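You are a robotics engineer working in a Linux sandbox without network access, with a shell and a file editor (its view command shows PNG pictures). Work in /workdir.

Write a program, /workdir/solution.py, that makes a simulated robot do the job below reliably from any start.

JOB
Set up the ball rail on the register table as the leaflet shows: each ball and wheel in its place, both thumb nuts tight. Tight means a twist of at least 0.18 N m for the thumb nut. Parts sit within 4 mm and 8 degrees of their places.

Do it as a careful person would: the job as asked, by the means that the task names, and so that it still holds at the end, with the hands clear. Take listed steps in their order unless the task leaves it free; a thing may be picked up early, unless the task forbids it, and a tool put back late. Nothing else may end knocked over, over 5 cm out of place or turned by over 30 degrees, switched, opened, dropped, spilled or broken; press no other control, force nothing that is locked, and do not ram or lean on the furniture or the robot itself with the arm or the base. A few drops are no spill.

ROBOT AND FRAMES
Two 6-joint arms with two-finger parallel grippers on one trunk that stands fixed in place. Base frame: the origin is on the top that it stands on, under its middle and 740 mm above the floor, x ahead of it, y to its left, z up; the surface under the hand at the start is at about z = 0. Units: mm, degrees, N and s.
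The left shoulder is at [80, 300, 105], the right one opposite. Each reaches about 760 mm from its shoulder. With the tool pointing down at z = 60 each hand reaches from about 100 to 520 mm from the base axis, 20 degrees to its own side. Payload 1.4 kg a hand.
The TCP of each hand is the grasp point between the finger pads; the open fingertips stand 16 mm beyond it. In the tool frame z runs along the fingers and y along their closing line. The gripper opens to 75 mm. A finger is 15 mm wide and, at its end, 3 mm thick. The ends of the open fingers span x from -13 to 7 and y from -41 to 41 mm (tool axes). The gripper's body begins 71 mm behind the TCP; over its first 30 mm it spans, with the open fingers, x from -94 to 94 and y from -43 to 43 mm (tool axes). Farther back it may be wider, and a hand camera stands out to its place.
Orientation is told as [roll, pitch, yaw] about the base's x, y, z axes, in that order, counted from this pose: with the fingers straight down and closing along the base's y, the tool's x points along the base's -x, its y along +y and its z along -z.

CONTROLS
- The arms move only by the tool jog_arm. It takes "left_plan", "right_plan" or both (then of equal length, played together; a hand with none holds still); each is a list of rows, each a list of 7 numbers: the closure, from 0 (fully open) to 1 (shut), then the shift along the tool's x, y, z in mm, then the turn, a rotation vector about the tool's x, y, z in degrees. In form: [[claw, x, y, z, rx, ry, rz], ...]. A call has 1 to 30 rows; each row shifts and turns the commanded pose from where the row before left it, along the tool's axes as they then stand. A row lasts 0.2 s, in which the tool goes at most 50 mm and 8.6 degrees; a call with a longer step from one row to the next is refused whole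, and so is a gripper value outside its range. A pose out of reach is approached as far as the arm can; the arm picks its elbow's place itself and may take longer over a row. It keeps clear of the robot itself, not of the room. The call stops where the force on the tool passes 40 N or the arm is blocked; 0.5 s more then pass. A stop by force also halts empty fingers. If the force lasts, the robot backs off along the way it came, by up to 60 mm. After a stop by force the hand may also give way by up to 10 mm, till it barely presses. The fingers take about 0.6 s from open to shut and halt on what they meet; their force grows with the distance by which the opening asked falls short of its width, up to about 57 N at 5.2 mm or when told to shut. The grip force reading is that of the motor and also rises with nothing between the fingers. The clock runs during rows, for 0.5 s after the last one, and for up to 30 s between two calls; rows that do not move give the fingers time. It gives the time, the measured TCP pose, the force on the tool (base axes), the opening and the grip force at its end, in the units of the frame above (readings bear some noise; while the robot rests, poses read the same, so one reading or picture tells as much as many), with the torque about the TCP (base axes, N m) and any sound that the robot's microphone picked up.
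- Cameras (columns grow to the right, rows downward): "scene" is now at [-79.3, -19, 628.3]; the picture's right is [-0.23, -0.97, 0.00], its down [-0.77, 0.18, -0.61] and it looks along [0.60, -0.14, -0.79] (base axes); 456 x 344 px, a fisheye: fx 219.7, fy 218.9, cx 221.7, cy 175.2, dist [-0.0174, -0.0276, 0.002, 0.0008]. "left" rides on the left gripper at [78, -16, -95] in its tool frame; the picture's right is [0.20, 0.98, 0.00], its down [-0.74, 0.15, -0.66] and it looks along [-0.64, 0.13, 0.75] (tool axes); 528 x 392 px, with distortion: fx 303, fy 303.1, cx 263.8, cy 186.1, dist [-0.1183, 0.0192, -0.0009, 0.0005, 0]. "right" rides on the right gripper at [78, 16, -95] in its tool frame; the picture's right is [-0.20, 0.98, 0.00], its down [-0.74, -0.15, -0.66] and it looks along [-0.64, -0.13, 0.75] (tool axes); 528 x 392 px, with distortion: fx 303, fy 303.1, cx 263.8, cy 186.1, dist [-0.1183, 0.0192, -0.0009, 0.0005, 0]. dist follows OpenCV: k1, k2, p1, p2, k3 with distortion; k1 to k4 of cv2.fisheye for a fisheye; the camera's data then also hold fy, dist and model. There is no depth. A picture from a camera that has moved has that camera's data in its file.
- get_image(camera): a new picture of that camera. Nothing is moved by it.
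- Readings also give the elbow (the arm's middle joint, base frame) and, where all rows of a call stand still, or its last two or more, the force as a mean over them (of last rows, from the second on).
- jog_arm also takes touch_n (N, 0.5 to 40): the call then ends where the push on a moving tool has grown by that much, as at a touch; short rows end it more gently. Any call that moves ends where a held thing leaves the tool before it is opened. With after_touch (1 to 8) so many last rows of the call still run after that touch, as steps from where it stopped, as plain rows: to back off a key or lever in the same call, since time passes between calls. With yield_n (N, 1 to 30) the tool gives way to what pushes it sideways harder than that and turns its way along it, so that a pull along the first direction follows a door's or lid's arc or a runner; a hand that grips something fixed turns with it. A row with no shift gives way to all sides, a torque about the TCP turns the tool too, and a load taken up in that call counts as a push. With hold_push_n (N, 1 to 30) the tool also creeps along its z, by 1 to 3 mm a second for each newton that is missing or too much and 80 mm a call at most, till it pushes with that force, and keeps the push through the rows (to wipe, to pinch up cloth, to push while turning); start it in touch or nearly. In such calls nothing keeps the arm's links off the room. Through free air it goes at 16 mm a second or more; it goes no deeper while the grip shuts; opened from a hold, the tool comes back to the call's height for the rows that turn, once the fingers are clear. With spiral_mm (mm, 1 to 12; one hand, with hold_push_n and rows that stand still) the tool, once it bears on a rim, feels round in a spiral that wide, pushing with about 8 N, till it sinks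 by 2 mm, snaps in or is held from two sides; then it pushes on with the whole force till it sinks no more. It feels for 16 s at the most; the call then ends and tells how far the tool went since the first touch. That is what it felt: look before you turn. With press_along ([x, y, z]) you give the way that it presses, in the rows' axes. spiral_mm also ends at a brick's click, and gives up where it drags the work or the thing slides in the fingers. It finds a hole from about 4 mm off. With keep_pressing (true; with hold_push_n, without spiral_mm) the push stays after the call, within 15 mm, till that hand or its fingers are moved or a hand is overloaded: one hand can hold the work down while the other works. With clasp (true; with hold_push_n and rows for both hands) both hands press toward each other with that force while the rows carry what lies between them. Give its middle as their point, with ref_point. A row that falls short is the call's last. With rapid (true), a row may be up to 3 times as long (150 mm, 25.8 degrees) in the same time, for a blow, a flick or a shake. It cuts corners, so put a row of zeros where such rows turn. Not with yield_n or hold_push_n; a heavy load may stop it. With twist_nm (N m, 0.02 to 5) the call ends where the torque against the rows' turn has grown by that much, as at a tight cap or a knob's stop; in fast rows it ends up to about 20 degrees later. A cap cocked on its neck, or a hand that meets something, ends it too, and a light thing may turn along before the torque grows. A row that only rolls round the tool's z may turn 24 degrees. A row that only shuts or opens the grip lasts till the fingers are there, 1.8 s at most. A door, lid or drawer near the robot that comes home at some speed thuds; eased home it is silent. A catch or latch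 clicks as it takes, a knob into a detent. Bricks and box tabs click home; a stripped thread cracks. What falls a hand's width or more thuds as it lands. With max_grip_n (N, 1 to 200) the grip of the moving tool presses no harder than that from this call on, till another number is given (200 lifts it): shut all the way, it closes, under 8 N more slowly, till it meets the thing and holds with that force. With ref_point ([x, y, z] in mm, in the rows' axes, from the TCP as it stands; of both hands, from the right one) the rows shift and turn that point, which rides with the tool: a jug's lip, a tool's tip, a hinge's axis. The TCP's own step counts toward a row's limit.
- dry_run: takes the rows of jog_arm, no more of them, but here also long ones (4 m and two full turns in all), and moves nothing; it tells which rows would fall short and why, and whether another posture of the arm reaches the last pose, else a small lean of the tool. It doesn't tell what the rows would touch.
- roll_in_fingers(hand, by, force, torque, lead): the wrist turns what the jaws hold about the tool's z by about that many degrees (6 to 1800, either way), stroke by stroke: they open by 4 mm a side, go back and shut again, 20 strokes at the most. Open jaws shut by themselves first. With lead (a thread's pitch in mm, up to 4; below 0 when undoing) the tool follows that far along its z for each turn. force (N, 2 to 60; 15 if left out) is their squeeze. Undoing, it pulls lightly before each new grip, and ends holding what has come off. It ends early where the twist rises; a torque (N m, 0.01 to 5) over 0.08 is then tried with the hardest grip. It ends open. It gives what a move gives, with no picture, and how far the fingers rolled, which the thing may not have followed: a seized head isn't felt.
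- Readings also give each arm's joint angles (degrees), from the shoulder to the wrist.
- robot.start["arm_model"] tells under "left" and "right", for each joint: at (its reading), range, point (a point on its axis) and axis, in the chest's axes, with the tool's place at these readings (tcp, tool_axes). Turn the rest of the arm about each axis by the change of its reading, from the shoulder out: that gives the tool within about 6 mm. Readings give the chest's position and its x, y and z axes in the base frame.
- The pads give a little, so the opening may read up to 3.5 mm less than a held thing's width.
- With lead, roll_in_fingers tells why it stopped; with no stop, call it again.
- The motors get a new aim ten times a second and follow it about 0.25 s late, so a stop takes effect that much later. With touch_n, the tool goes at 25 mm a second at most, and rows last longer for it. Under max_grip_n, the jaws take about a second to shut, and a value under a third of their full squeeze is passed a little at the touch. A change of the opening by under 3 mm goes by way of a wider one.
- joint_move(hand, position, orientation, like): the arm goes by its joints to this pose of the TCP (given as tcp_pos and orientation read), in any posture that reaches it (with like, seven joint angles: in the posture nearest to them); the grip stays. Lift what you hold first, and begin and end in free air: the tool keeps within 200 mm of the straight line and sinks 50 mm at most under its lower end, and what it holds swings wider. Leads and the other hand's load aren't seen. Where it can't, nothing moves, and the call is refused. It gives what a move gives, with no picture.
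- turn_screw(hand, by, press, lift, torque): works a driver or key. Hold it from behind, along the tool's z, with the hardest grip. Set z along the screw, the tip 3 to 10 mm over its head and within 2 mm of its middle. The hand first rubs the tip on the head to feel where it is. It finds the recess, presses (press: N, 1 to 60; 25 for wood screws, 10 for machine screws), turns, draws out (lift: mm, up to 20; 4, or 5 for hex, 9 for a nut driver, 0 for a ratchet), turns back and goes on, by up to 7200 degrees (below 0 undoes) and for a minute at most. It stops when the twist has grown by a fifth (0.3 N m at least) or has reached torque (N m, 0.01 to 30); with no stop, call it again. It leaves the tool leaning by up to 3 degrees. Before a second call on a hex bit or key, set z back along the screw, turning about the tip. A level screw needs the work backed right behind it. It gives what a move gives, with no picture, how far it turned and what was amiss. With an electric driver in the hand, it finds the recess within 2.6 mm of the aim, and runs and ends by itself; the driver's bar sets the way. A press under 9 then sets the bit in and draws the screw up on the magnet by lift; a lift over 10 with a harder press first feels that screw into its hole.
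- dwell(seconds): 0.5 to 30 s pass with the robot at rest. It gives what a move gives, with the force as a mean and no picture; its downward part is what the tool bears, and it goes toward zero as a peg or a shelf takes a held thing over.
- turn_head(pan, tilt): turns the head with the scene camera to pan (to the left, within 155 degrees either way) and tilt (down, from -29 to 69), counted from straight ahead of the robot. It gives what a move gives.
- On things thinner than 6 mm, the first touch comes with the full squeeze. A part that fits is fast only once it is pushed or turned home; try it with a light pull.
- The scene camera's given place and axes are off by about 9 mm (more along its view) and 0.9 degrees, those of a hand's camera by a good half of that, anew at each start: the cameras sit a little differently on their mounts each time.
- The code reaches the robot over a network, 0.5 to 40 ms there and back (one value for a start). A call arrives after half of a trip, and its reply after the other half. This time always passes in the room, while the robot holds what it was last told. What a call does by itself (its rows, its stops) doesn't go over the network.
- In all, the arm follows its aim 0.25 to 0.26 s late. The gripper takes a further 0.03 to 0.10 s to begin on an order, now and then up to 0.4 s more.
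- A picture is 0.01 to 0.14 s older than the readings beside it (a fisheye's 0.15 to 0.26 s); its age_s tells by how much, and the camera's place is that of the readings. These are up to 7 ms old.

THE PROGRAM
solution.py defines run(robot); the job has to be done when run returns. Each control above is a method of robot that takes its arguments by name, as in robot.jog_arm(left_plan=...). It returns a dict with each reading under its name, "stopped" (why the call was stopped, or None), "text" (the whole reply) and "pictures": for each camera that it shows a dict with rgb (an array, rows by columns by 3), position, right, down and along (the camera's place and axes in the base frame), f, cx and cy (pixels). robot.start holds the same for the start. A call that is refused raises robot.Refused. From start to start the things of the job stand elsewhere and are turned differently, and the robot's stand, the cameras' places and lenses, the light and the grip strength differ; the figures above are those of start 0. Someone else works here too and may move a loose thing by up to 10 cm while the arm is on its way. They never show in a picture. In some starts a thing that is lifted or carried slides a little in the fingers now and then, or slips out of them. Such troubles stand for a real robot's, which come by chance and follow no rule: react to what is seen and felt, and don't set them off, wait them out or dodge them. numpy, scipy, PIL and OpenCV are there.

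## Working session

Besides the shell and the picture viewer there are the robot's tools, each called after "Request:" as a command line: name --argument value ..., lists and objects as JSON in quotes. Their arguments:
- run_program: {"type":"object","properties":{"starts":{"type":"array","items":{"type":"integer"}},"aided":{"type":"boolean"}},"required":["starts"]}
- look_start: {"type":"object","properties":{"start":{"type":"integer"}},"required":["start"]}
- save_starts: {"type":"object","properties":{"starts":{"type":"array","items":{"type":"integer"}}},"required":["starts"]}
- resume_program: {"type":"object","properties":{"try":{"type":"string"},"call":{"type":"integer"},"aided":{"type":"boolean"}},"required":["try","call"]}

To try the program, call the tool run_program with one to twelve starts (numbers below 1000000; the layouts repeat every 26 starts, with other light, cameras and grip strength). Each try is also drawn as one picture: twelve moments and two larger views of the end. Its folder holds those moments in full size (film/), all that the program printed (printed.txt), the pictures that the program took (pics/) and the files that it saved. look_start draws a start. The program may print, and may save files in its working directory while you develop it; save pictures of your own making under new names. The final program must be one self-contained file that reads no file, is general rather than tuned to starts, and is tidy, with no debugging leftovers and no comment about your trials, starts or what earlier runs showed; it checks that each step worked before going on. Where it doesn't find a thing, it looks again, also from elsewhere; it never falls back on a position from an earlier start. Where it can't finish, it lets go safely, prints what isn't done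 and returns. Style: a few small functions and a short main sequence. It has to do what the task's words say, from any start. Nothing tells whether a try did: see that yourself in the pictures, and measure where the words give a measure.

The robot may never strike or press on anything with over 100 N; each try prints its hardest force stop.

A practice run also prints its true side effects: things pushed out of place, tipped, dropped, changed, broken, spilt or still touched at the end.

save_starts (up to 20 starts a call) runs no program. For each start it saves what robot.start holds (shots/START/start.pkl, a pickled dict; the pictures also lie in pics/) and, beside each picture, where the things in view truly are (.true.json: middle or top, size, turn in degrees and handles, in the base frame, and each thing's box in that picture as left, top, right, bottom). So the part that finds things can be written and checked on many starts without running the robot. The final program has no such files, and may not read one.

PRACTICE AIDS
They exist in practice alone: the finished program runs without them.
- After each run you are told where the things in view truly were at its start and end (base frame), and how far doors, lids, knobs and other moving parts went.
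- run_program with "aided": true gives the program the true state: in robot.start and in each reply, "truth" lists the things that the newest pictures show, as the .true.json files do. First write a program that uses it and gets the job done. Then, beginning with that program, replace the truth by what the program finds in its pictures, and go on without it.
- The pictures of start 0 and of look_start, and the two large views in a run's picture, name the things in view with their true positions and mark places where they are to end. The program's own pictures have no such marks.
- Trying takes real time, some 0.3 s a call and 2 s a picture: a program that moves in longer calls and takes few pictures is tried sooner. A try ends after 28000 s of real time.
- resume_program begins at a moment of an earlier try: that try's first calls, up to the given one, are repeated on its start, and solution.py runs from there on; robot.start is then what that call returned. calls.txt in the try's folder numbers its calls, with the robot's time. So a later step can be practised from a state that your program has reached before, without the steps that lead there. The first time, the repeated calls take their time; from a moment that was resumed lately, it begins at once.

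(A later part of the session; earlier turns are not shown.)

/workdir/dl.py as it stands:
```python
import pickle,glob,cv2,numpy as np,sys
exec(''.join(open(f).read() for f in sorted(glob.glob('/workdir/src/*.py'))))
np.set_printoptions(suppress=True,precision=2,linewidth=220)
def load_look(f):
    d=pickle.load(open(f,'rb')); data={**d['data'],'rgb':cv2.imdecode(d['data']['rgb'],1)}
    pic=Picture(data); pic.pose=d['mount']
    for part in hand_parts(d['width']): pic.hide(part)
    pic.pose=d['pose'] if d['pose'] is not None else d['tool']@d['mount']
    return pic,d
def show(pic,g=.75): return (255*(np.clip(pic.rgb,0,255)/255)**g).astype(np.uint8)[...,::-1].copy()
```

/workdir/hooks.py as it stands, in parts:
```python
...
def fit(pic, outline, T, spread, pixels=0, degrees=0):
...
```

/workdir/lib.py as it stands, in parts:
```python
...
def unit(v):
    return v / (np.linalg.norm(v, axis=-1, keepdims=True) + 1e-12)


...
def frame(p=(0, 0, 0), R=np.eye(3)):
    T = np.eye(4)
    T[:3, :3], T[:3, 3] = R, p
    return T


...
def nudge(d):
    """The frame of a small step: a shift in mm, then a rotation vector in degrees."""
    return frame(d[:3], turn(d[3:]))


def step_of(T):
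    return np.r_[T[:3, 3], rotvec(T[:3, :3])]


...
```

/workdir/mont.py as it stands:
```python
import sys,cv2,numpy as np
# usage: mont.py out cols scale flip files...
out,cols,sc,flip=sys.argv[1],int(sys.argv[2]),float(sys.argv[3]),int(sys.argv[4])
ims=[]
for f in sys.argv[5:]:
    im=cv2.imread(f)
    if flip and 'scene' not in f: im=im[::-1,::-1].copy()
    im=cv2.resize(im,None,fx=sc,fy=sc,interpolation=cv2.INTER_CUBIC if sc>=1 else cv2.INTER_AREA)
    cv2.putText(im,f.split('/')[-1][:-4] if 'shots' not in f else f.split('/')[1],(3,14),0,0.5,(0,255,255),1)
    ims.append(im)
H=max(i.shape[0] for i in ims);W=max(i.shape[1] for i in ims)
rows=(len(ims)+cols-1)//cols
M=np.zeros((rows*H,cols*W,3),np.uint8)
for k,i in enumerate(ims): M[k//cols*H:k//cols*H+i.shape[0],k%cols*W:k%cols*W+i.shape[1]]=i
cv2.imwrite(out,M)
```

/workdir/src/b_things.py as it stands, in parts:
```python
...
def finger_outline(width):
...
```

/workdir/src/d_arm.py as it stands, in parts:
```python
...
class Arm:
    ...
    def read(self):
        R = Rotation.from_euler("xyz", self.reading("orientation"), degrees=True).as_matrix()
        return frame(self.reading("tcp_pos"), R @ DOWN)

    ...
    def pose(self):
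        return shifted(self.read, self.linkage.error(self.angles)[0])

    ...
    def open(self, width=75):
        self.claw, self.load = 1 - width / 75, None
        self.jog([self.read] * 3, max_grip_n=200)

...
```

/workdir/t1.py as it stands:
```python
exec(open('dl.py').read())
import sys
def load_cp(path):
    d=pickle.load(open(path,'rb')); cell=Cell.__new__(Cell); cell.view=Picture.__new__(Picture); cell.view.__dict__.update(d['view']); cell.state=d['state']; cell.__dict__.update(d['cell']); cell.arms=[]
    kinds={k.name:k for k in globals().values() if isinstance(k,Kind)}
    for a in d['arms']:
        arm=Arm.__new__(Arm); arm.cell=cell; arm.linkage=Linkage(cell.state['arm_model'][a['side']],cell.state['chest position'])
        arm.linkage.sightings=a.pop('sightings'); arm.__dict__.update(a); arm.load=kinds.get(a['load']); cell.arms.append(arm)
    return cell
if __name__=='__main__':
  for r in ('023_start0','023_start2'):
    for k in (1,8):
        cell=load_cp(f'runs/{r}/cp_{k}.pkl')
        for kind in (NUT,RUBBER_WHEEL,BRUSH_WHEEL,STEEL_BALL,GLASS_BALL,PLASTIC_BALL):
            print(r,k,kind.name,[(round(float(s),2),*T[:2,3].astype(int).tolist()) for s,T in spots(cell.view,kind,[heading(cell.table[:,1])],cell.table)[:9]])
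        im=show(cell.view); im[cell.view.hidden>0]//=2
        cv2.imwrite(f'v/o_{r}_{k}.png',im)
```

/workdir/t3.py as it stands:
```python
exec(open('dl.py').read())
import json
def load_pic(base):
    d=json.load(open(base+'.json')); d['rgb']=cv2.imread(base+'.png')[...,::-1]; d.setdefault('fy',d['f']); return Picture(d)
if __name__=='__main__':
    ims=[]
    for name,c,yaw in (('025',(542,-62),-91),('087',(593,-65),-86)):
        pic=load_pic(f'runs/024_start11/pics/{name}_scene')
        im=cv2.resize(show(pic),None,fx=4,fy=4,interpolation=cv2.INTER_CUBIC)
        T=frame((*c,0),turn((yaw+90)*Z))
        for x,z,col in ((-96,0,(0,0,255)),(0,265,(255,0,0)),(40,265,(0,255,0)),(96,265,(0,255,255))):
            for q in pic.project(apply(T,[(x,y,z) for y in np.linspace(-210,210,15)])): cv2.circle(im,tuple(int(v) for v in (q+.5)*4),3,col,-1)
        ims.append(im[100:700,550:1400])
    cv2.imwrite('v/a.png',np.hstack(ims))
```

Request:
run_program --starts '[37,14,15,19]'

```text
start 37: the program ran to its end; ended at 1304 s after 905 calls; force stops 0; side effects: none; picture: runs/026_start37/film.png
truly, at the start (base frame, mm): ball rail middle [501.0, -330.0, 13.0], turned -8.0 degrees; keeper bar middle [335.0, 240.0, 15.0], turned 0.0 degrees; glass ball middle [197.0, 167.0, 16.0], turned -90.0 degrees; rubber wheel middle [403.0, -241.0, 22.0], turned -90.0 degrees; brush wheel middle [403.0, -161.0, 22.0], turned -90.0 degrees; thumb nut middle [443.0, 185.0, 13.0], turned 175.0 degrees; thumb nut middle [400.0, 80.0, 13.0], turned 173.0 degrees; colour strip middle [270.0, 375.0, 14.0], turned 0.0 degrees; post nut middle [395.0, 485.0, 12.0], turned -180.0 degrees; colour strip middle [270.0, 450.0, 14.0], turned 0.0 degrees; orange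 ink can middle [645.0, 285.0, 46.0], turned -80.0 degrees; leaflet middle [542.0, -62.0, 133.0], turned -91.0 degrees; post nut middle [395.0, 550.0, 12.0], turned -180.0 degrees; green ink can middle [635.0, 420.0, 46.0], turned -87.0 degrees; colour strip middle [270.0, 525.0, 14.0], turned 0.0 degrees; front cover middle [270.0, 600.0, 14.0], turned 0.0 degrees
truly, at the end (base frame, mm): ball rail middle [304.0, -40.0, 28.0], turned 90.0 degrees; keeper bar middle [305.0, -40.0, 35.0], turned -90.0 degrees; steel ball middle [304.0, 16.0, 23.0], turned -77.0 degrees; steel ball middle [305.0, 43.0, 23.0], turned -130.0 degrees; glass ball middle [304.0, -12.0, 23.0], turned -139.0 degrees; glass ball middle [304.0, -39.0, 23.0], turned -73.0 degrees; plastic ball middle [304.0, -68.0, 23.0], turned -122.0 degrees; rubber wheel middle [403.0, -241.0, 22.0], turned -90.0 degrees; brush wheel middle [403.0, -161.0, 22.0], turned -90.0 degrees; thumb nut middle [337.0, 87.0, 30.0], turned 61.0 degrees; thumb nut middle [305.0, 75.0, 51.0], turned -178.0 degrees; colour strip middle [270.0, 375.0, 14.0], turned 0.0 degrees; colour strip middle [270.0, 450.0, 14.0], turned 0.0 degrees; colour strip middle [270.0, 525.0, 14.0], turned 0.0 degrees; green ink can middle [635.0, 420.0, 46.0], turned -87.0 degrees; orange ink can middle [645.0, 285.0, 46.0], turned -80.0 degrees
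0.02 -0.04  0.04]
   [880] fit sight n=2160 share 0.56 step [ 0.15  0.22 -0.1  -0.01 -0.03  0.06]
   [880] fit examine_black n=154 share 0.31 step [-0.27  2.35 -0.03  0.   -0.01  0.  ]
   [880] fit examine_black n=154 share 0.27 step [-1.38  0.48  0.04  0.    0.01 -0.  ]
   [880] fit examine_black n=154 share 0.14 step [-0.2  -7.28  0.01  0.   -0.   -0.  ]
   [882] fit sight n=2160 share 0.61 step [ 0.12  0.05 -0.05 -0.01  0.03 -0.04]
   [885] fit sight n=2160 share 0.52 step [ 0.33 -0.06  0.04 -0.04 -0.04  0.07]
   [885] fit examine_black n=154 share 0.29 step [-14.91   3.    -0.08   0.    -0.02   0.  ]
   [885] fit examine_black n=154 share 0.21 step [ -3.17 -11.28  -0.     0.01  -0.01  -0.  ]
   [885] fit examine_black n=154 share 0.20 step [ 2.06  0.9   0.04  0.03 -0.    0.  ]
   [887] fit sight n=2160 share 0.56 step [-0.09 -0.05 -0.03 -0.   -0.04 -0.11]
   [891] fit sight n=2160 share 0.50 step [ 0.01  0.03  0.04 -0.01  0.    0.01]
   [891] fit examine_black n=154 share 0.27 step [-0.1   2.77 -0.02 -0.01 -0.01  0.  ]
   [891] fit examine_black n=154 share 0.31 step [-18.23  -4.82  -0.1    0.03  -0.01  -0.  ]
   [894] fit sight n=2160 share 0.56 step [-0.04 -0.15 -0.2   0.02 -0.05  0.07]
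   [894] fit examine_black n=154 share 0.32 step [-0.77  4.4  -0.01 -0.03 -0.04  0.  ]
   [894] fit examine_black n=154 share 0.29 step [-0.78  0.36  0.04  0.01  0.02 -0.  ]
   [894] fit examine_black n=154 share 0.03 step [ 1.85 -0.85  0.    0.    0.    0.  ]
   [897] fit sight n=2160 share 0.47 step [-0.09 -0.11 -0.04 -0.03  0.02 -0.01]
   [897] fit examine_black n=154 share 0.23 step [-9.67  9.69 -0.02 -0.03 -0.01  0.  ]
   [897] fit examine_black n=154 share 0.29 step [ 1.1  -1.12 -0.02  0.01 -0.01 -0.  ]
   [899] fit examine_black n=154 share 0.26 step [ 0.44 -1.27  0.01 -0.02  0.02  0.  ]
   [899] fit examine_black n=154 share 0.11 step [ 7.46 -5.91 -0.    0.    0.01  0.  ]
   [902] fit sight n=2160 share 0.62 step [-0.44 -0.09 -0.17  0.01  0.05 -0.07]
   [902] fit examine_black n=154 share 0.30 step [ 1.42  4.89 -0.01 -0.   -0.02 -0.  ]
   [902] fit examine_black n=154 share 0.08 step [-3.2  10.6  -0.03 -0.02 -0.02 -0.  ]
   [902] fit examine_black n=154 share 0.20 step [ -5.66 -10.65   0.03  -0.01  -0.02   0.  ]
Trouble: no thumb nut is to be seen
#### checkpoint 9 call 902 t=1299.7 real=2061
#### checkpoint 10 call 905 t=1304.3 real=2066
Not done: right thumb nut on its stud; right thumb nut tight; rubber wheel in the left fork; brush wheel in the right fork

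start 14: the program ran to its end; ended at 820 s after 514 calls; force stops 0; side effects: none; picture: runs/026_start14/film.png
truly, at the start (base frame, mm): ball rail middle [364.0, -351.0, 13.0], turned -5.0 degrees; keeper bar middle [376.0, 283.0, 3.0], turned -5.0 degrees; rubber wheel middle [403.0, -241.0, 22.0], turned -90.0 degrees; brush wheel middle [403.0, -161.0, 22.0], turned -90.0 degrees; thumb nut middle [432.0, 198.0, 13.0], turned 169.0 degrees; thumb nut middle [410.0, 3.0, 13.0], turned -177.0 degrees; colour strip middle [270.0, 375.0, 14.0], turned 0.0 degrees; post nut middle [395.0, 485.0, 12.0], turned -180.0 degrees; colour strip middle [270.0, 450.0, 14.0], turned 0.0 degrees; orange ink can middle [645.0, 285.0, 46.0], turned -80.0 degrees; post nut middle [395.0, 550.0, 12.0], turned -180.0 degrees; green ink can middle [635.0, 420.0, 46.0], turned -87.0 degrees; colour strip middle [270.0, 525.0, 14.0], turned 0.0 degrees; leaflet middle [570.0, -67.0, 133.0], turned -96.0 degrees; front cover middle [270.0, 600.0, 14.0], turned 0.0 degrees
truly, at the end (base frame, mm): ball rail middle [304.0, -40.0, 28.0], turned 90.0 degrees; keeper bar middle [304.0, -40.0, 35.0], turned -90.0 degrees; rubber wheel middle [304.0, 126.0, 34.0], turned -90.0 degrees; brush wheel middle [305.0, -206.0, 34.0], turned -90.0 degrees; thumb nut middle [305.0, 75.0, 51.0], turned 169.0 degrees; thumb nut middle [305.0, -155.0, 51.0], turned 124.0 degrees; colour strip middle [270.0, 375.0, 14.0], turned 0.0 degrees; colour strip middle [270.0, 450.0, 14.0], turned 0.0 degrees; colour strip middle [270.0, 525.0, 14.0], turned 0.0 degrees; post nut middle [395.0, 485.0, 12.0], turned -180.0 degrees; post nut middle [395.0, 550.0, 12.0],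 turned -180.0 degrees; front cover middle [270.0, 600.0, 14.0], turned 0.0 degrees; green ink can middle [635.0, 420.0, 46.0], turned -87.0 degrees; orange ink can middle [645.0, 285.0, 46.0], turned -80.0 degrees; leaflet middle [570.0, -67.0, 133.0], turned -96.0 degrees
w the measured one
   [444] cinch (True, 0.05, array([-0.01,  0.26,  0.47]))
   [448] fit sight n=2160 share 0.56 step [-0.15  0.21 -0.11  0.04 -0.02  0.11]
   [448] fit in_place_black n=154 share 0.71 step [-0.11 -0.17  1.02  0.09 -0.05 -0.  ]
   [448] in_place ('thumb nut', True)
#### checkpoint 10 call 448 t=742.3 real=1290
   [450] fit sight n=2160 share 0.42 step [ 0.49  0.68  0.9  -0.01 -0.21  0.29]
   [450] fit examine_black n=74 share 0.90 step [ 0.74 -0.42 -0.56  0.2  -0.   -0.04]
   [451] choose_grip ('right', 'rubber wheel', array([ 406.42, -251.26,   21.44]), 'lean 0 roll 82')
   [454] fit sight n=2160 share 0.50 step [ 0.17  1.13  0.12  0.13 -0.22  0.11]
   [454] fit pick_black n=74 share 0.78 step [ 0.1  -0.7   0.27  2.12 -0.    1.46]
   [461] fit look_black n=74 share 0.95 step [-0.62 -0.43  0.74  0.   -0.    0.18]
   [461] fit sight n=2160 share 0.70 step [-0.34  1.8   0.88  0.16 -0.05 -0.03]
   [465] fit sight n=2160 share 0.57 step [ 1.79  1.15  0.46  0.08 -0.12 -0.25]
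   [469] lower [-0.75  1.3   3.12 -0.2  -0.25 -0.05]
   [474] fit sight n=2160 share 0.63 step [ 0.49 -0.4  -0.1  -0.12 -0.14 -0.13]
   [474] fit in_place_black n=74 share 0.73 step [ 1.21  0.42  0.01  0.43 -0.    0.71]
   [474] in_place ('rubber wheel', True)
#### checkpoint 11 call 474 t=774.1 real=1327
   [477] fit examine_orange n=74 share 0.00 step [0. 0. 0. 0. 0. 0.]
   [481] fit examine_orange n=74 share 0.00 step [0. 0. 0. 0. 0. 0.]
   [484] fit sight n=2160 share 0.49 step [-0.37  1.34 -0.29  0.03 -0.09  0.36]
   [484] fit examine_orange n=74 share 0.84 step [-1.31  3.58  0.17 -0.16 -0.    0.05]
   [485] choose_grip ('right', 'brush wheel', array([ 406.42, -171.31,   22.17]), 'lean 0 roll 70')
   [488] fit sight n=2160 share 0.57 step [ 0.14  0.27 -0.2   0.1  -0.16  0.06]
   [488] fit pick_orange n=74 share 0.84 step [-0.13 -1.11 -0.04  1.89  0.    1.39]
   [496] fit look_orange n=74 share 0.66 step [-0.2  -0.2   0.28  0.01 -0.    0.08]
   [496] fit sight n=2160 share 0.54 step [ 0.41  0.66  0.23  0.04 -0.19  0.22]
   [502] fit sight n=2160 share 0.57 step [ 0.88  0.27 -0.31 -0.06 -0.1  -0.  ]
   [506] lower [-0.23 -0.64  1.28 -0.03 -0.06 -0.01]
   [511] fit sight n=2160 share 0.57 step [-0.31  0.34 -0.14 -0.01 -0.06  0.02]
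   [511] fit in_place_orange n=74 share 0.70 step [-0.64 -0.03  0.8   0.58  0.   -0.52]
   [511] in_place ('brush wheel', True)
#### checkpoint 12 call 511 t=815.8 real=1384
#### checkpoint 13 call 514 t=819.9 real=1388
The ball rail is set up.

start 15: the program ran to its end; ended at 91 s after 84 calls; force stops 0; side effects: none; picture: runs/026_start15/film.png
truly, at the start (base frame, mm): ball rail middle [314.0, -425.0, 13.0], turned 9.0 degrees; keeper bar middle [335.0, 190.0, 15.0], turned 0.0 degrees; rubber wheel middle [403.0, -291.0, 22.0], turned -90.0 degrees; brush wheel middle [403.0, -211.0, 22.0], turned -90.0 degrees; thumb nut middle [449.0, 1.0, 13.0], turned 175.0 degrees; thumb nut middle [439.0, 58.0, 13.0], turned 152.0 degrees; colour strip middle [270.0, 325.0, 14.0], turned 0.0 degrees; post nut middle [395.0, 435.0, 12.0], turned -180.0 degrees; colour strip middle [270.0, 400.0, 14.0], turned 0.0 degrees; post nut middle [395.0, 500.0, 12.0], turned -180.0 degrees; colour strip middle [270.0, 475.0, 14.0], turned 0.0 degrees; leaflet middle [600.0, -136.0, 133.0], turned -89.0 degrees; green ink can middle [635.0, 370.0, 46.0], turned -87.0 degrees; orange ink can middle [645.0, 235.0, 46.0], turned -80.0 degrees; front cover middle [270.0, 550.0, 14.0], turned 0.0 degrees; back cover middle [380.0, 700.0, 31.0], turned -90.0 degrees
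truly, at the end (base frame, mm): ball rail middle [314.0, -425.0, 13.0], turned 9.0 degrees; keeper bar middle [335.0, 190.0, 15.0], turned 0.0 degrees; steel ball middle [197.0, 75.0, 16.0], turned -90.0 degrees; glass ball middle [197.0, 117.0, 16.0], turned -90.0 degrees; plastic ball middle [197.0, 33.0, 16.0], turned -90.0 degrees; rubber wheel middle [403.0, -291.0, 22.0], turned -90.0 degrees; brush wheel middle [403.0, -211.0, 22.0], turned -90.0 degrees; thumb nut middle [449.0, 1.0, 13.0], turned 175.0 degrees; thumb nut middle [439.0, 58.0, 13.0], turned 152.0 degrees; colour strip middle [270.0, 400.0, 14.0], turned 0.0 degrees; colour strip middle [270.0, 325.0, 14.0], turned 0.0 degrees; colour strip middle [270.0, 475.0, 14.0], turned 0.0 degrees; green ink can middle [635.0, 370.0, 46.0], turned -87.0 degrees; leaflet middle [600.0, -136.0, 133.0], turned -89.0 degrees; orange ink can middle [645.0, 235.0, 46.0], turned -80.0 degrees; leaflet middle [604.0, 700.0, 133.0], turned -90.0 degrees
   [10] fit calibrate n=170 share 0.59 step [ 3.76 -1.28 -8.31 -0.38 -0.4   0.14]
Trouble: the left camera does not show its fingers clearly
   [25] fit calibrate n=170 share 0.59 step [ 3.81 -1.32 -8.4  -0.36 -0.38  0.13]
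Trouble: the left camera does not show its fingers clearly
   [39] fit calibrate n=170 share 0.59 step [ 3.92 -1.41 -8.65 -0.31 -0.37  0.12]
Trouble: the left camera does not show its fingers clearly
   [53] fit calibrate n=170 share 0.59 step [ 4.   -1.49 -8.82 -0.27 -0.33  0.09]
Trouble: the left camera does not show its fingers clearly
   [67] fit calibrate n=170 share 0.59 step [ 3.88 -1.38 -8.55 -0.32 -0.37  0.11]
Trouble: the left camera does not show its fingers clearly
   [81] fit calibrate n=170 share 0.59 step [ 3.77 -1.29 -8.34 -0.37 -0.4   0.14]
Trouble: the left camera does not show its fingers clearly
#### checkpoint 1 call 81 t=86.2 real=153
#### checkpoint 2 call 84 t=91.3 real=160
Not done: find the register table; ball rail on the studs; steel balls in pockets 1 and 2; glass balls in pockets 3 and 4; plastic balls in pockets 5 to 7; keeper bar on the studs; left thumb nut on its stud; left thumb nut tight; right thumb nut on its stud; right thumb nut tight; rubber wheel in the left fork; brush wheel in the right fork

start 19: the program ran to its end; ended at 721 s after 441 calls; force stops 0; side effects: none; picture: runs/026_start19/film.png
truly, at the start (base frame, mm): ball rail middle [355.0, -355.0, 13.0], turned -16.0 degrees; keeper bar middle [292.0, 291.0, 3.0], turned -6.0 degrees; steel ball middle [147.0, 125.0, 16.0], turned -90.0 degrees; glass ball middle [147.0, 167.0, 16.0], turned -90.0 degrees; plastic ball middle [147.0, 83.0, 16.0], turned -90.0 degrees; rubber wheel middle [353.0, -241.0, 22.0], turned -90.0 degrees; brush wheel middle [353.0, -161.0, 22.0], turned -90.0 degrees; thumb nut middle [371.0, 195.0, 13.0], turned -163.0 degrees; thumb nut middle [360.0, 9.0, 13.0], turned -173.0 degrees; orange ink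 can middle [595.0, 285.0, 46.0], turned -80.0 degrees; colour strip middle [220.0, 375.0, 14.0], turned 0.0 degrees; post nut middle [345.0, 485.0, 12.0], turned -180.0 degrees; green ink can middle [585.0, 420.0, 46.0], turned -87.0 degrees; colour strip middle [220.0, 450.0, 14.0], turned 0.0 degrees; leaflet middle [530.0, -39.0, 133.0], turned -85.0 degrees; colour strip middle [220.0, 525.0, 14.0], turned 0.0 degrees
truly, at the end (base frame, mm): ball rail middle [254.0, -40.0, 28.0], turned 90.0 degrees; keeper bar middle [254.0, -40.0, 35.0], turned -90.0 degrees; steel ball middle [254.0, 16.0, 23.0], turned -40.0 degrees; steel ball middle [254.0, 44.0, 23.0], turned -117.0 degrees; rubber wheel middle [253.0, 125.0, 34.0], turned -90.0 degrees; brush wheel middle [255.0, -206.0, 34.0], turned -90.0 degrees; thumb nut middle [255.0, 75.0, 51.0], turned 85.0 degrees; thumb nut middle [255.0, -155.0, 51.0], turned 114.0 degrees; colour strip middle [220.0, 375.0, 14.0], turned 0.0 degrees; colour strip middle [220.0, 450.0, 14.0], turned 0.0 degrees; green ink can middle [585.0, 420.0, 46.0], turned -87.0 degrees; orange ink can middle [595.0, 285.0, 46.0], turned -80.0 degrees; leaflet middle [530.0, -39.0, 133.0], turned -85.0 degrees
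eckpoint 9 call 329 t=504.2 real=926
   [331] fit sight n=2160 share 0.48 step [-0.43 -0.56 -0.68 -0.1   0.01  0.08]
   [379] ! stopped in row 23 (right hand): the torque grew by the amount asked; the commanded pose is now the measured one
   [384] cinch (True, 0.05, array([0.03, 0.49, 0.55]))
   [388] fit sight n=2160 share 0.51 step [-0.85  0.83 -0.33  0.11  0.07  0.41]
   [388] fit in_place_black n=154 share 0.73 step [-0.15 -0.13  1.11  0.11 -0.04  0.  ]
   [388] in_place ('thumb nut', True)
#### checkpoint 10 call 388 t=659.1 real=1207
   [390] fit examine_black n=74 share 0.89 step [ 0.7  -0.64  0.31  0.72 -0.   -0.14]
   [391] choose_grip ('right', 'rubber wheel', array([ 354.64, -235.3 ,   22.31]), 'lean 1 roll 77')
   [394] fit sight n=2160 share 0.49 step [ 0.29  0.96  0.34  0.03 -0.09  0.14]
   [394] fit pick_black n=74 share 0.78 step [-0.85  1.12  0.29  1.31 -0.    1.74]
   [400] fit look_black n=74 share 0.92 step [-1.1  -0.19  0.53  0.11  0.    0.03]
   [400] fit sight n=2160 share 0.63 step [-0.88  2.11 -0.1   0.24 -0.12 -0.05]
   [404] fit sight n=2160 share 0.56 step [ 0.14 -0.16  0.23  0.07 -0.25 -0.2 ]
   [406] lower [-1.51  1.2   1.3   0.25  0.28  0.04]
   [411] fit sight n=2160 share 0.59 step [-0.71 -0.07 -0.18  0.05  0.05 -0.28]
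   [411] fit in_place_black n=74 share 0.72 step [ 0.31  0.76  0.2   0.52 -0.    0.67]
   [411] in_place ('rubber wheel', True)
#### checkpoint 11 call 411 t=686.6 real=1246
   [413] fit sight n=2160 share 0.55 step [ 0.53  0.03  0.58 -0.05 -0.18  0.22]
   [413] fit examine_orange n=74 share 0.85 step [ 0.63  3.01  0.32 -0.15  0.   -0.25]
   [414] choose_grip ('right', 'brush wheel', array([ 352.99, -155.37,   22.32]), 'lean 0 roll 63')
   [417] fit sight n=2160 share 0.54 step [-0.32  0.25  0.03  0.06 -0.08  0.05]
   [417] fit pick_orange n=74 share 0.80 step [-0.2  -0.82  0.18  1.71 -0.    1.36]
   [425] fit look_orange n=74 share 0.67 step [-0.5  -0.12  0.1   0.06  0.    0.03]
   [425] fit sight n=2160 share 0.60 step [ 0.28  0.34  0.03  0.   -0.18  0.18]
   [428] fit sight n=2160 share 0.56 step [ 0.46  0.4   0.11 -0.04 -0.11  0.17]
   [433] lower [ 0.04  0.1   1.48 -0.33 -0.19  0.22]
   [438] fit sight n=2160 share 0.58 step [ 0.37  0.05 -0.04 -0.01 -0.1  -0.06]
   [438] fit in_place_orange n=74 share 0.70 step [-0.39  0.44  0.48  0.34 -0.    0.21]
   [438] in_place ('brush wheel', True)
#### checkpoint 12 call 438 t=716.8 real=1280
#### checkpoint 13 call 441 t=721.0 real=1282
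The ball rail is set up.
```

```bash
cd /workdir; grep -E "####|Trouble|!|cinch|wiggle|lower|choose" runs/026_start37/printed.txt | cut -c1-220 | head -60; ls runs/026_start15 | head -20
```

```text
#### checkpoint 1 call 21 t=25.7 real=49
   [24] choose_grip ('right', 'ball rail', array([ 500.62, -317.96,    0.32]), 'lean 10 roll -5')
   [41] lower [ 0.97  0.12  0.39 -0.23 -0.2   0.07]
#### checkpoint 2 call 45 t=59.9 real=115
   [49] choose_grip ('left', 'steel ball', array([200., 138.,  16.]), 'lean 0 roll 0')
   [69] choose_grip ('right', 'steel ball', array([ 200.54, -170.84,   16.  ]), 'lean 0 roll 30')
#### checkpoint 3 call 85 t=110.9 real=192
   [88] choose_grip ('right', 'glass ball', array([ 198.8 , -255.56,   16.  ]), 'lean 0 roll 60')
   [131] choose_grip ('left', 'glass ball', array([198.81, 180.94,  16.  ]), 'lean 0 roll 0')
#### checkpoint 4 call 147 t=183.3 real=305
   [151] choose_grip ('right', 'plastic ball', array([ 198.99, -214.33,   16.  ]), 'lean 0 roll 45')
   [171] choose_grip ('left', 'plastic ball', array([198.79,  97.2 ,  16.  ]), 'lean 0 roll 0')
   [192] choose_grip ('right', 'plastic ball', array([ 198.82, -130.22,   15.99]), 'lean 0 roll 15')
#### checkpoint 5 call 207 t=260.6 real=432
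   [211] choose_grip ('left', 'keeper bar', array([336.26, 254.14,  13.57]), 'lean 9 roll 10')
   [227] lower [ 0.21 -0.19 -0.46 -0.1  -0.24 -0.25]
#### checkpoint 6 call 231 t=292.4 real=503
   [234] choose_grip ('left', 'thumb nut', array([444.42, 198.66,  -0.09]), 'lean 15 roll 90')
   [243] ! left hand out of reach, approached as far as the arm can: row 10 (row 10: joint 4 at its end (1 is at the shoulder); short by 9.0 mm and 7.0 degrees)
   [244] ! left hand out of reach, approached as far as the arm can: row 4 (row 4: joint 4 at its end (1 is at the shoulder); short by 3.0 mm and 3.0 degrees)
   [245] ! left hand out of reach, approached as far as the arm can: row 2 (row 2: joint 4 at its end (1 is at the shoulder); short by 9.0 mm and 7.0 degrees)
   [247] ! left hand out of reach, approached as far as the arm can: row 2 (row 2: joint 4 at its end (1 is at the shoulder); short by 9.0 mm and 7.0 degrees)
   [251] ! left hand out of reach, approached as far as the arm can: row 2 (row 2: joint 4 at its end (1 is at the shoulder); short by 5.0 mm and 0.0 degrees)
   [251] lower [  5.91  24.98 -11.96   3.52  -5.45   6.44]
Trouble: the thumb nut is not in its place
   [265] choose_grip ('left', 'thumb nut', array([402.1 ,  93.56,  -0.03]), 'lean 0 roll -60')
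   [281] wiggle (2.5, array([307.96,  89.94,  45.12]))
   [282] lower [ 0.02  0.02  0.92 -0.12  0.21 -0.39]
#### checkpoint 7 call 287 t=370.3 real=650
   [336] ! stopped in row 24 (left hand): the torque grew by the amount asked; the commanded pose is now the measured one
   [343] cinch (True, np.float64(0.08), array([0.27, 0.32, 0.61]))
#### checkpoint 8 call 347 t=538.5 real=997
Trouble: no thumb nut is to be seen
Trouble: no thumb nut is to be seen
   [620] choose_grip ('left', 'thumb nut', array([327.75,  72.42,  12.  ]), 'lean 0 roll -0')
Trouble: the thumb nut has been moved
Trouble: no thumb nut is to be seen
Trouble: no thumb nut is to be seen
Trouble: no thumb nut is to be seen
#### checkpoint 9 call 902 t=1299.7 real=2061
#### checkpoint 10 call 905 t=1304.3 real=2066
calls.txt
cp_1.pkl
cp_2.pkl
f010_001_calibrate.jpg
f025_002_calibrate.jpg
f039_003_calibrate.jpg
f053_004_calibrate.jpg
f067_005_calibrate.jpg
f081_006_calibrate.jpg
film
film.png
moves.txt
pics
printed.txt
solution.py
```

View /workdir/runs/026_start37/film.png

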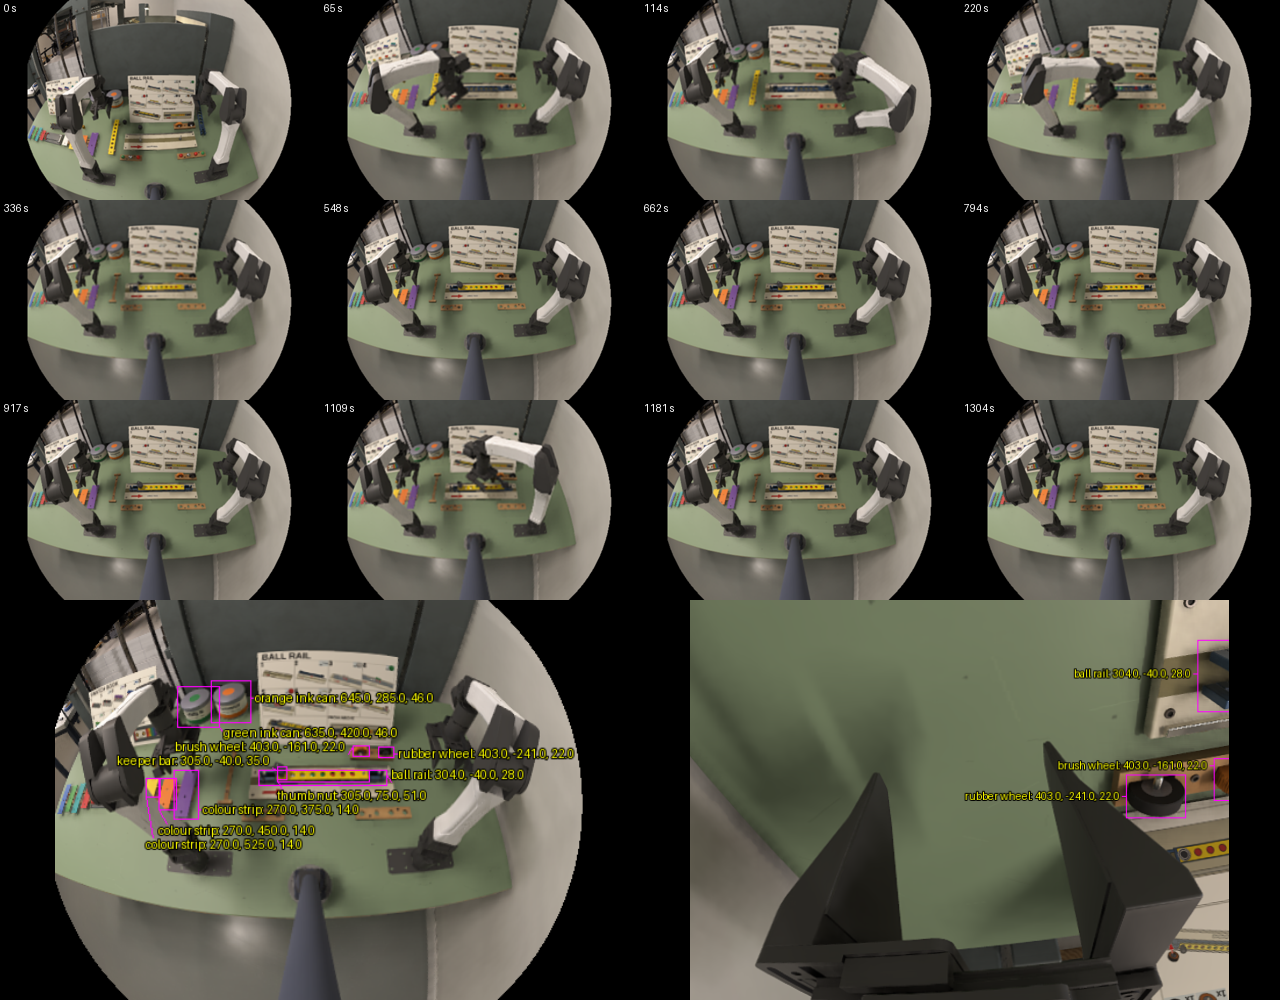

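```bash
cd /workdir && python3 mont.py v/a.png 2 1 0 runs/026_start15/f010_001_calibrate.jpg runs/026_start14/f010_001_calibrate.jpg; grep -h "fit calibrate" runs/02[346]*/printed.txt | awk '!/\[(25|39|53|67|81)\]/' | cut -c1-110
```

```text
   [10] fit calibrate n=170 share 0.93 step [ 1.95  2.92 -3.34  0.49  0.31 -0.08]
   [19] fit calibrate n=170 share 0.95 step [-6.81 -3.11 -6.97 -0.47 -0.22  0.51]
   [10] fit calibrate n=170 share 0.94 step [-5.13  1.13  4.41 -0.09 -0.13  0.05]
   [19] fit calibrate n=170 share 0.96 step [ 5.77 -1.23 -3.86  0.14 -0.07 -0.03]
   [10] fit calibrate n=170 share 0.94 step [-1.19  5.51  3.15 -0.12 -0.39 -0.42]
   [19] fit calibrate n=170 share 0.96 step [ 4.05  4.95  2.01 -0.04 -0.41  0.04]
   [10] fit calibrate n=170 share 0.95 step [ 5.84  1.45 -4.65  0.36 -0.01 -0.25]
   [19] fit calibrate n=170 share 0.97 step [-3.56  2.12 -3.37  0.26  0.1   0.04]
   [10] fit calibrate n=170 share 0.95 step [ 4.65  1.67 -1.37 -0.39 -0.13 -0.14]
   [19] fit calibrate n=170 share 0.97 step [-5.37  4.29  7.64  0.18 -0.44 -0.07]
   [10] fit calibrate n=170 share 0.95 step [-2.1  -1.26  0.75  0.42 -0.05 -0.27]
   [19] fit calibrate n=170 share 0.96 step [ 1.58  8.47  4.84  0.21 -0.28 -0.25]
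   [10] fit calibrate n=170 share 0.93 step [-3.18  1.05 -4.56 -0.39  0.22  0.14]
   [19] fit calibrate n=170 share 0.95 step [-2.64  3.19 -3.05 -0.08 -0.02  0.15]
   [10] fit calibrate n=170 share 0.59 step [ 3.76 -1.28 -8.31 -0.38 -0.4   0.14]
   [10] fit calibrate n=170 share 0.94 step [ 0.69  3.84  5.73 -0.04 -0.07 -0.07]
   [19] fit calibrate n=170 share 0.96 step [-3.07  1.46  3.43 -0.24 -0.54  0.21]
   [10] fit calibrate n=170 share 0.94 step [-4.05  2.09  5.58 -0.26  0.03 -0.  ]
   [19] fit calibrate n=170 share 0.95 step [-5.02 -1.2   1.48  0.26  0.05 -0.35]
```

View /workdir/v/a.png

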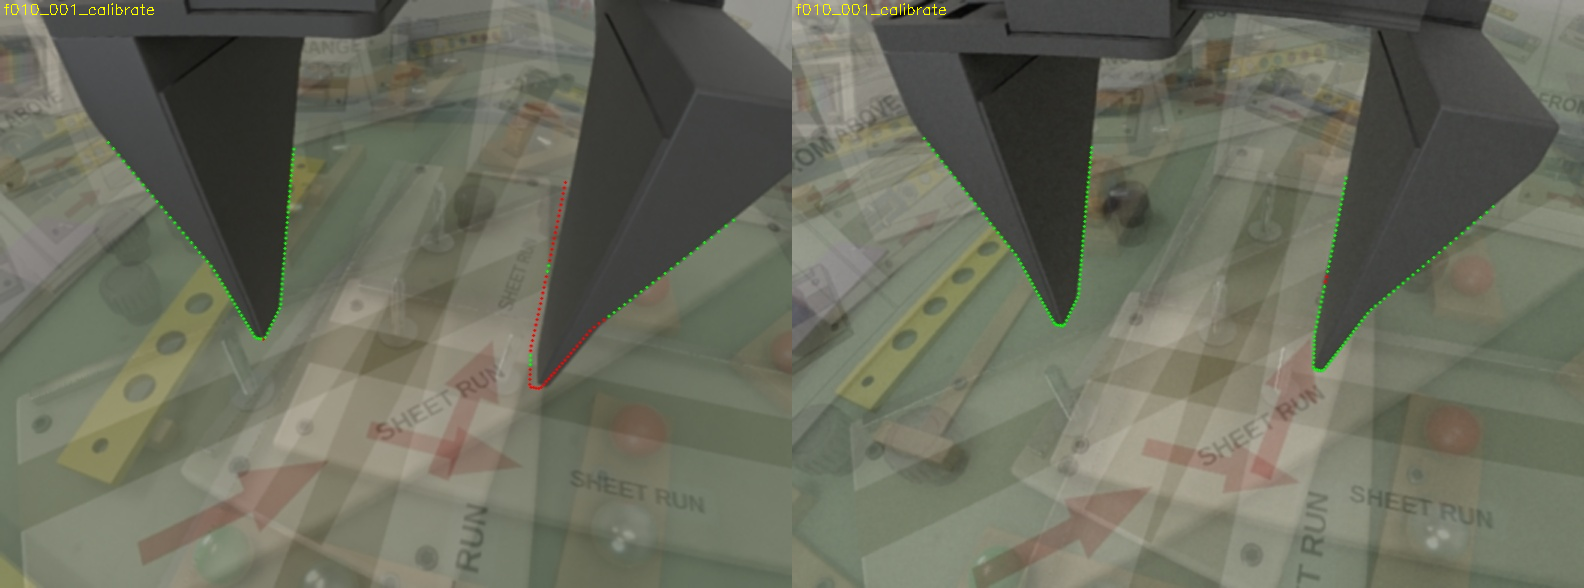

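```bash
cd /workdir && cat > t8.py <<'E'
exec(open('t1.py').read().split("if __name__")[0]); exec(open('t3.py').read().split("if __name__")[0])
rng=np.random.default_rng(1)
def mean_pic(r,side):
    fs=sorted(glob.glob(f'runs/{r}/pics/*_{side}.png'))[1:5]
    pics=[load_pic(f[:-4]) for f in fs]; p=pics[0]; p.rgb=np.mean([q.rgb for q in pics],0); return p
def cal(pic,ks):
    return max((fit(pic, finger_outline(75), frame(k*unit(pic.pose[:3,3])), [5,5,5,.4,.4,.4], 32) for k in ks), key=lambda f:f.share)
cell=load_cp('runs/026_start15/cp_1.pkl'); p=mean_pic('026_start15','left'); p.pose=cell.arms[0].mount
for ks in((0,),(-8,0,8)):
    f=cal(p,ks); print(ks,f.share,step_of(f.pose))
for r in ('026_start14','026_start19','024_start3'):
    cell=load_cp(f'runs/{r}/cp_1.pkl')
    for arm in cell.arms:
        p=mean_pic(r,arm.side); res={(0,):[],(-8,0,8):[]}
        for i in range(25):
            d=np.r_[rng.normal(0,6,3),rng.normal(0,.4,3)]
            p.pose=nudge(d)@arm.mount
            for ks in res:
                f=cal(p,ks); res[ks].append(f.share)
        print(r,arm.side,{k:(int(np.sum(np.array(v)<.85)),np.sort(v)[:4]) for k,v in res.items()})
E
python3 t8.py
```

```text
(0,) 0.5938341366621698 [ 3.76 -1.28 -8.31 -0.38 -0.4   0.14]
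(-8, 0, 8) 0.9371845428193899 [  5.01  -2.33 -11.06   0.26  -0.03  -0.04]
026_start14 left {(0,): (1, array([0.47, 0.92, 0.92, 0.92])), (-8, 0, 8): (0, array([0.92, 0.92, 0.92, 0.93]))}
026_start14 right {(0,): (0, array([0.94, 0.94, 0.94, 0.95])), (-8, 0, 8): (0, array([0.94, 0.94, 0.95, 0.95]))}
026_start19 left {(0,): (2, array([0.59, 0.61, 0.94, 0.94])), (-8, 0, 8): (0, array([0.94, 0.94, 0.94, 0.94]))}
026_start19 right {(0,): (0, array([0.95, 0.95, 0.95, 0.95])), (-8, 0, 8): (0, array([0.95, 0.95, 0.95, 0.95]))}
024_start3 left {(0,): (2, array([0.19, 0.29, 0.93, 0.94])), (-8, 0, 8): (1, array([0.24, 0.93, 0.94, 0.94]))}
024_start3 right {(0,): (1, array([0.38, 0.96, 0.96, 0.96])), (-8, 0, 8): (1, array([0.38, 0.96, 0.96, 0.96]))}
```

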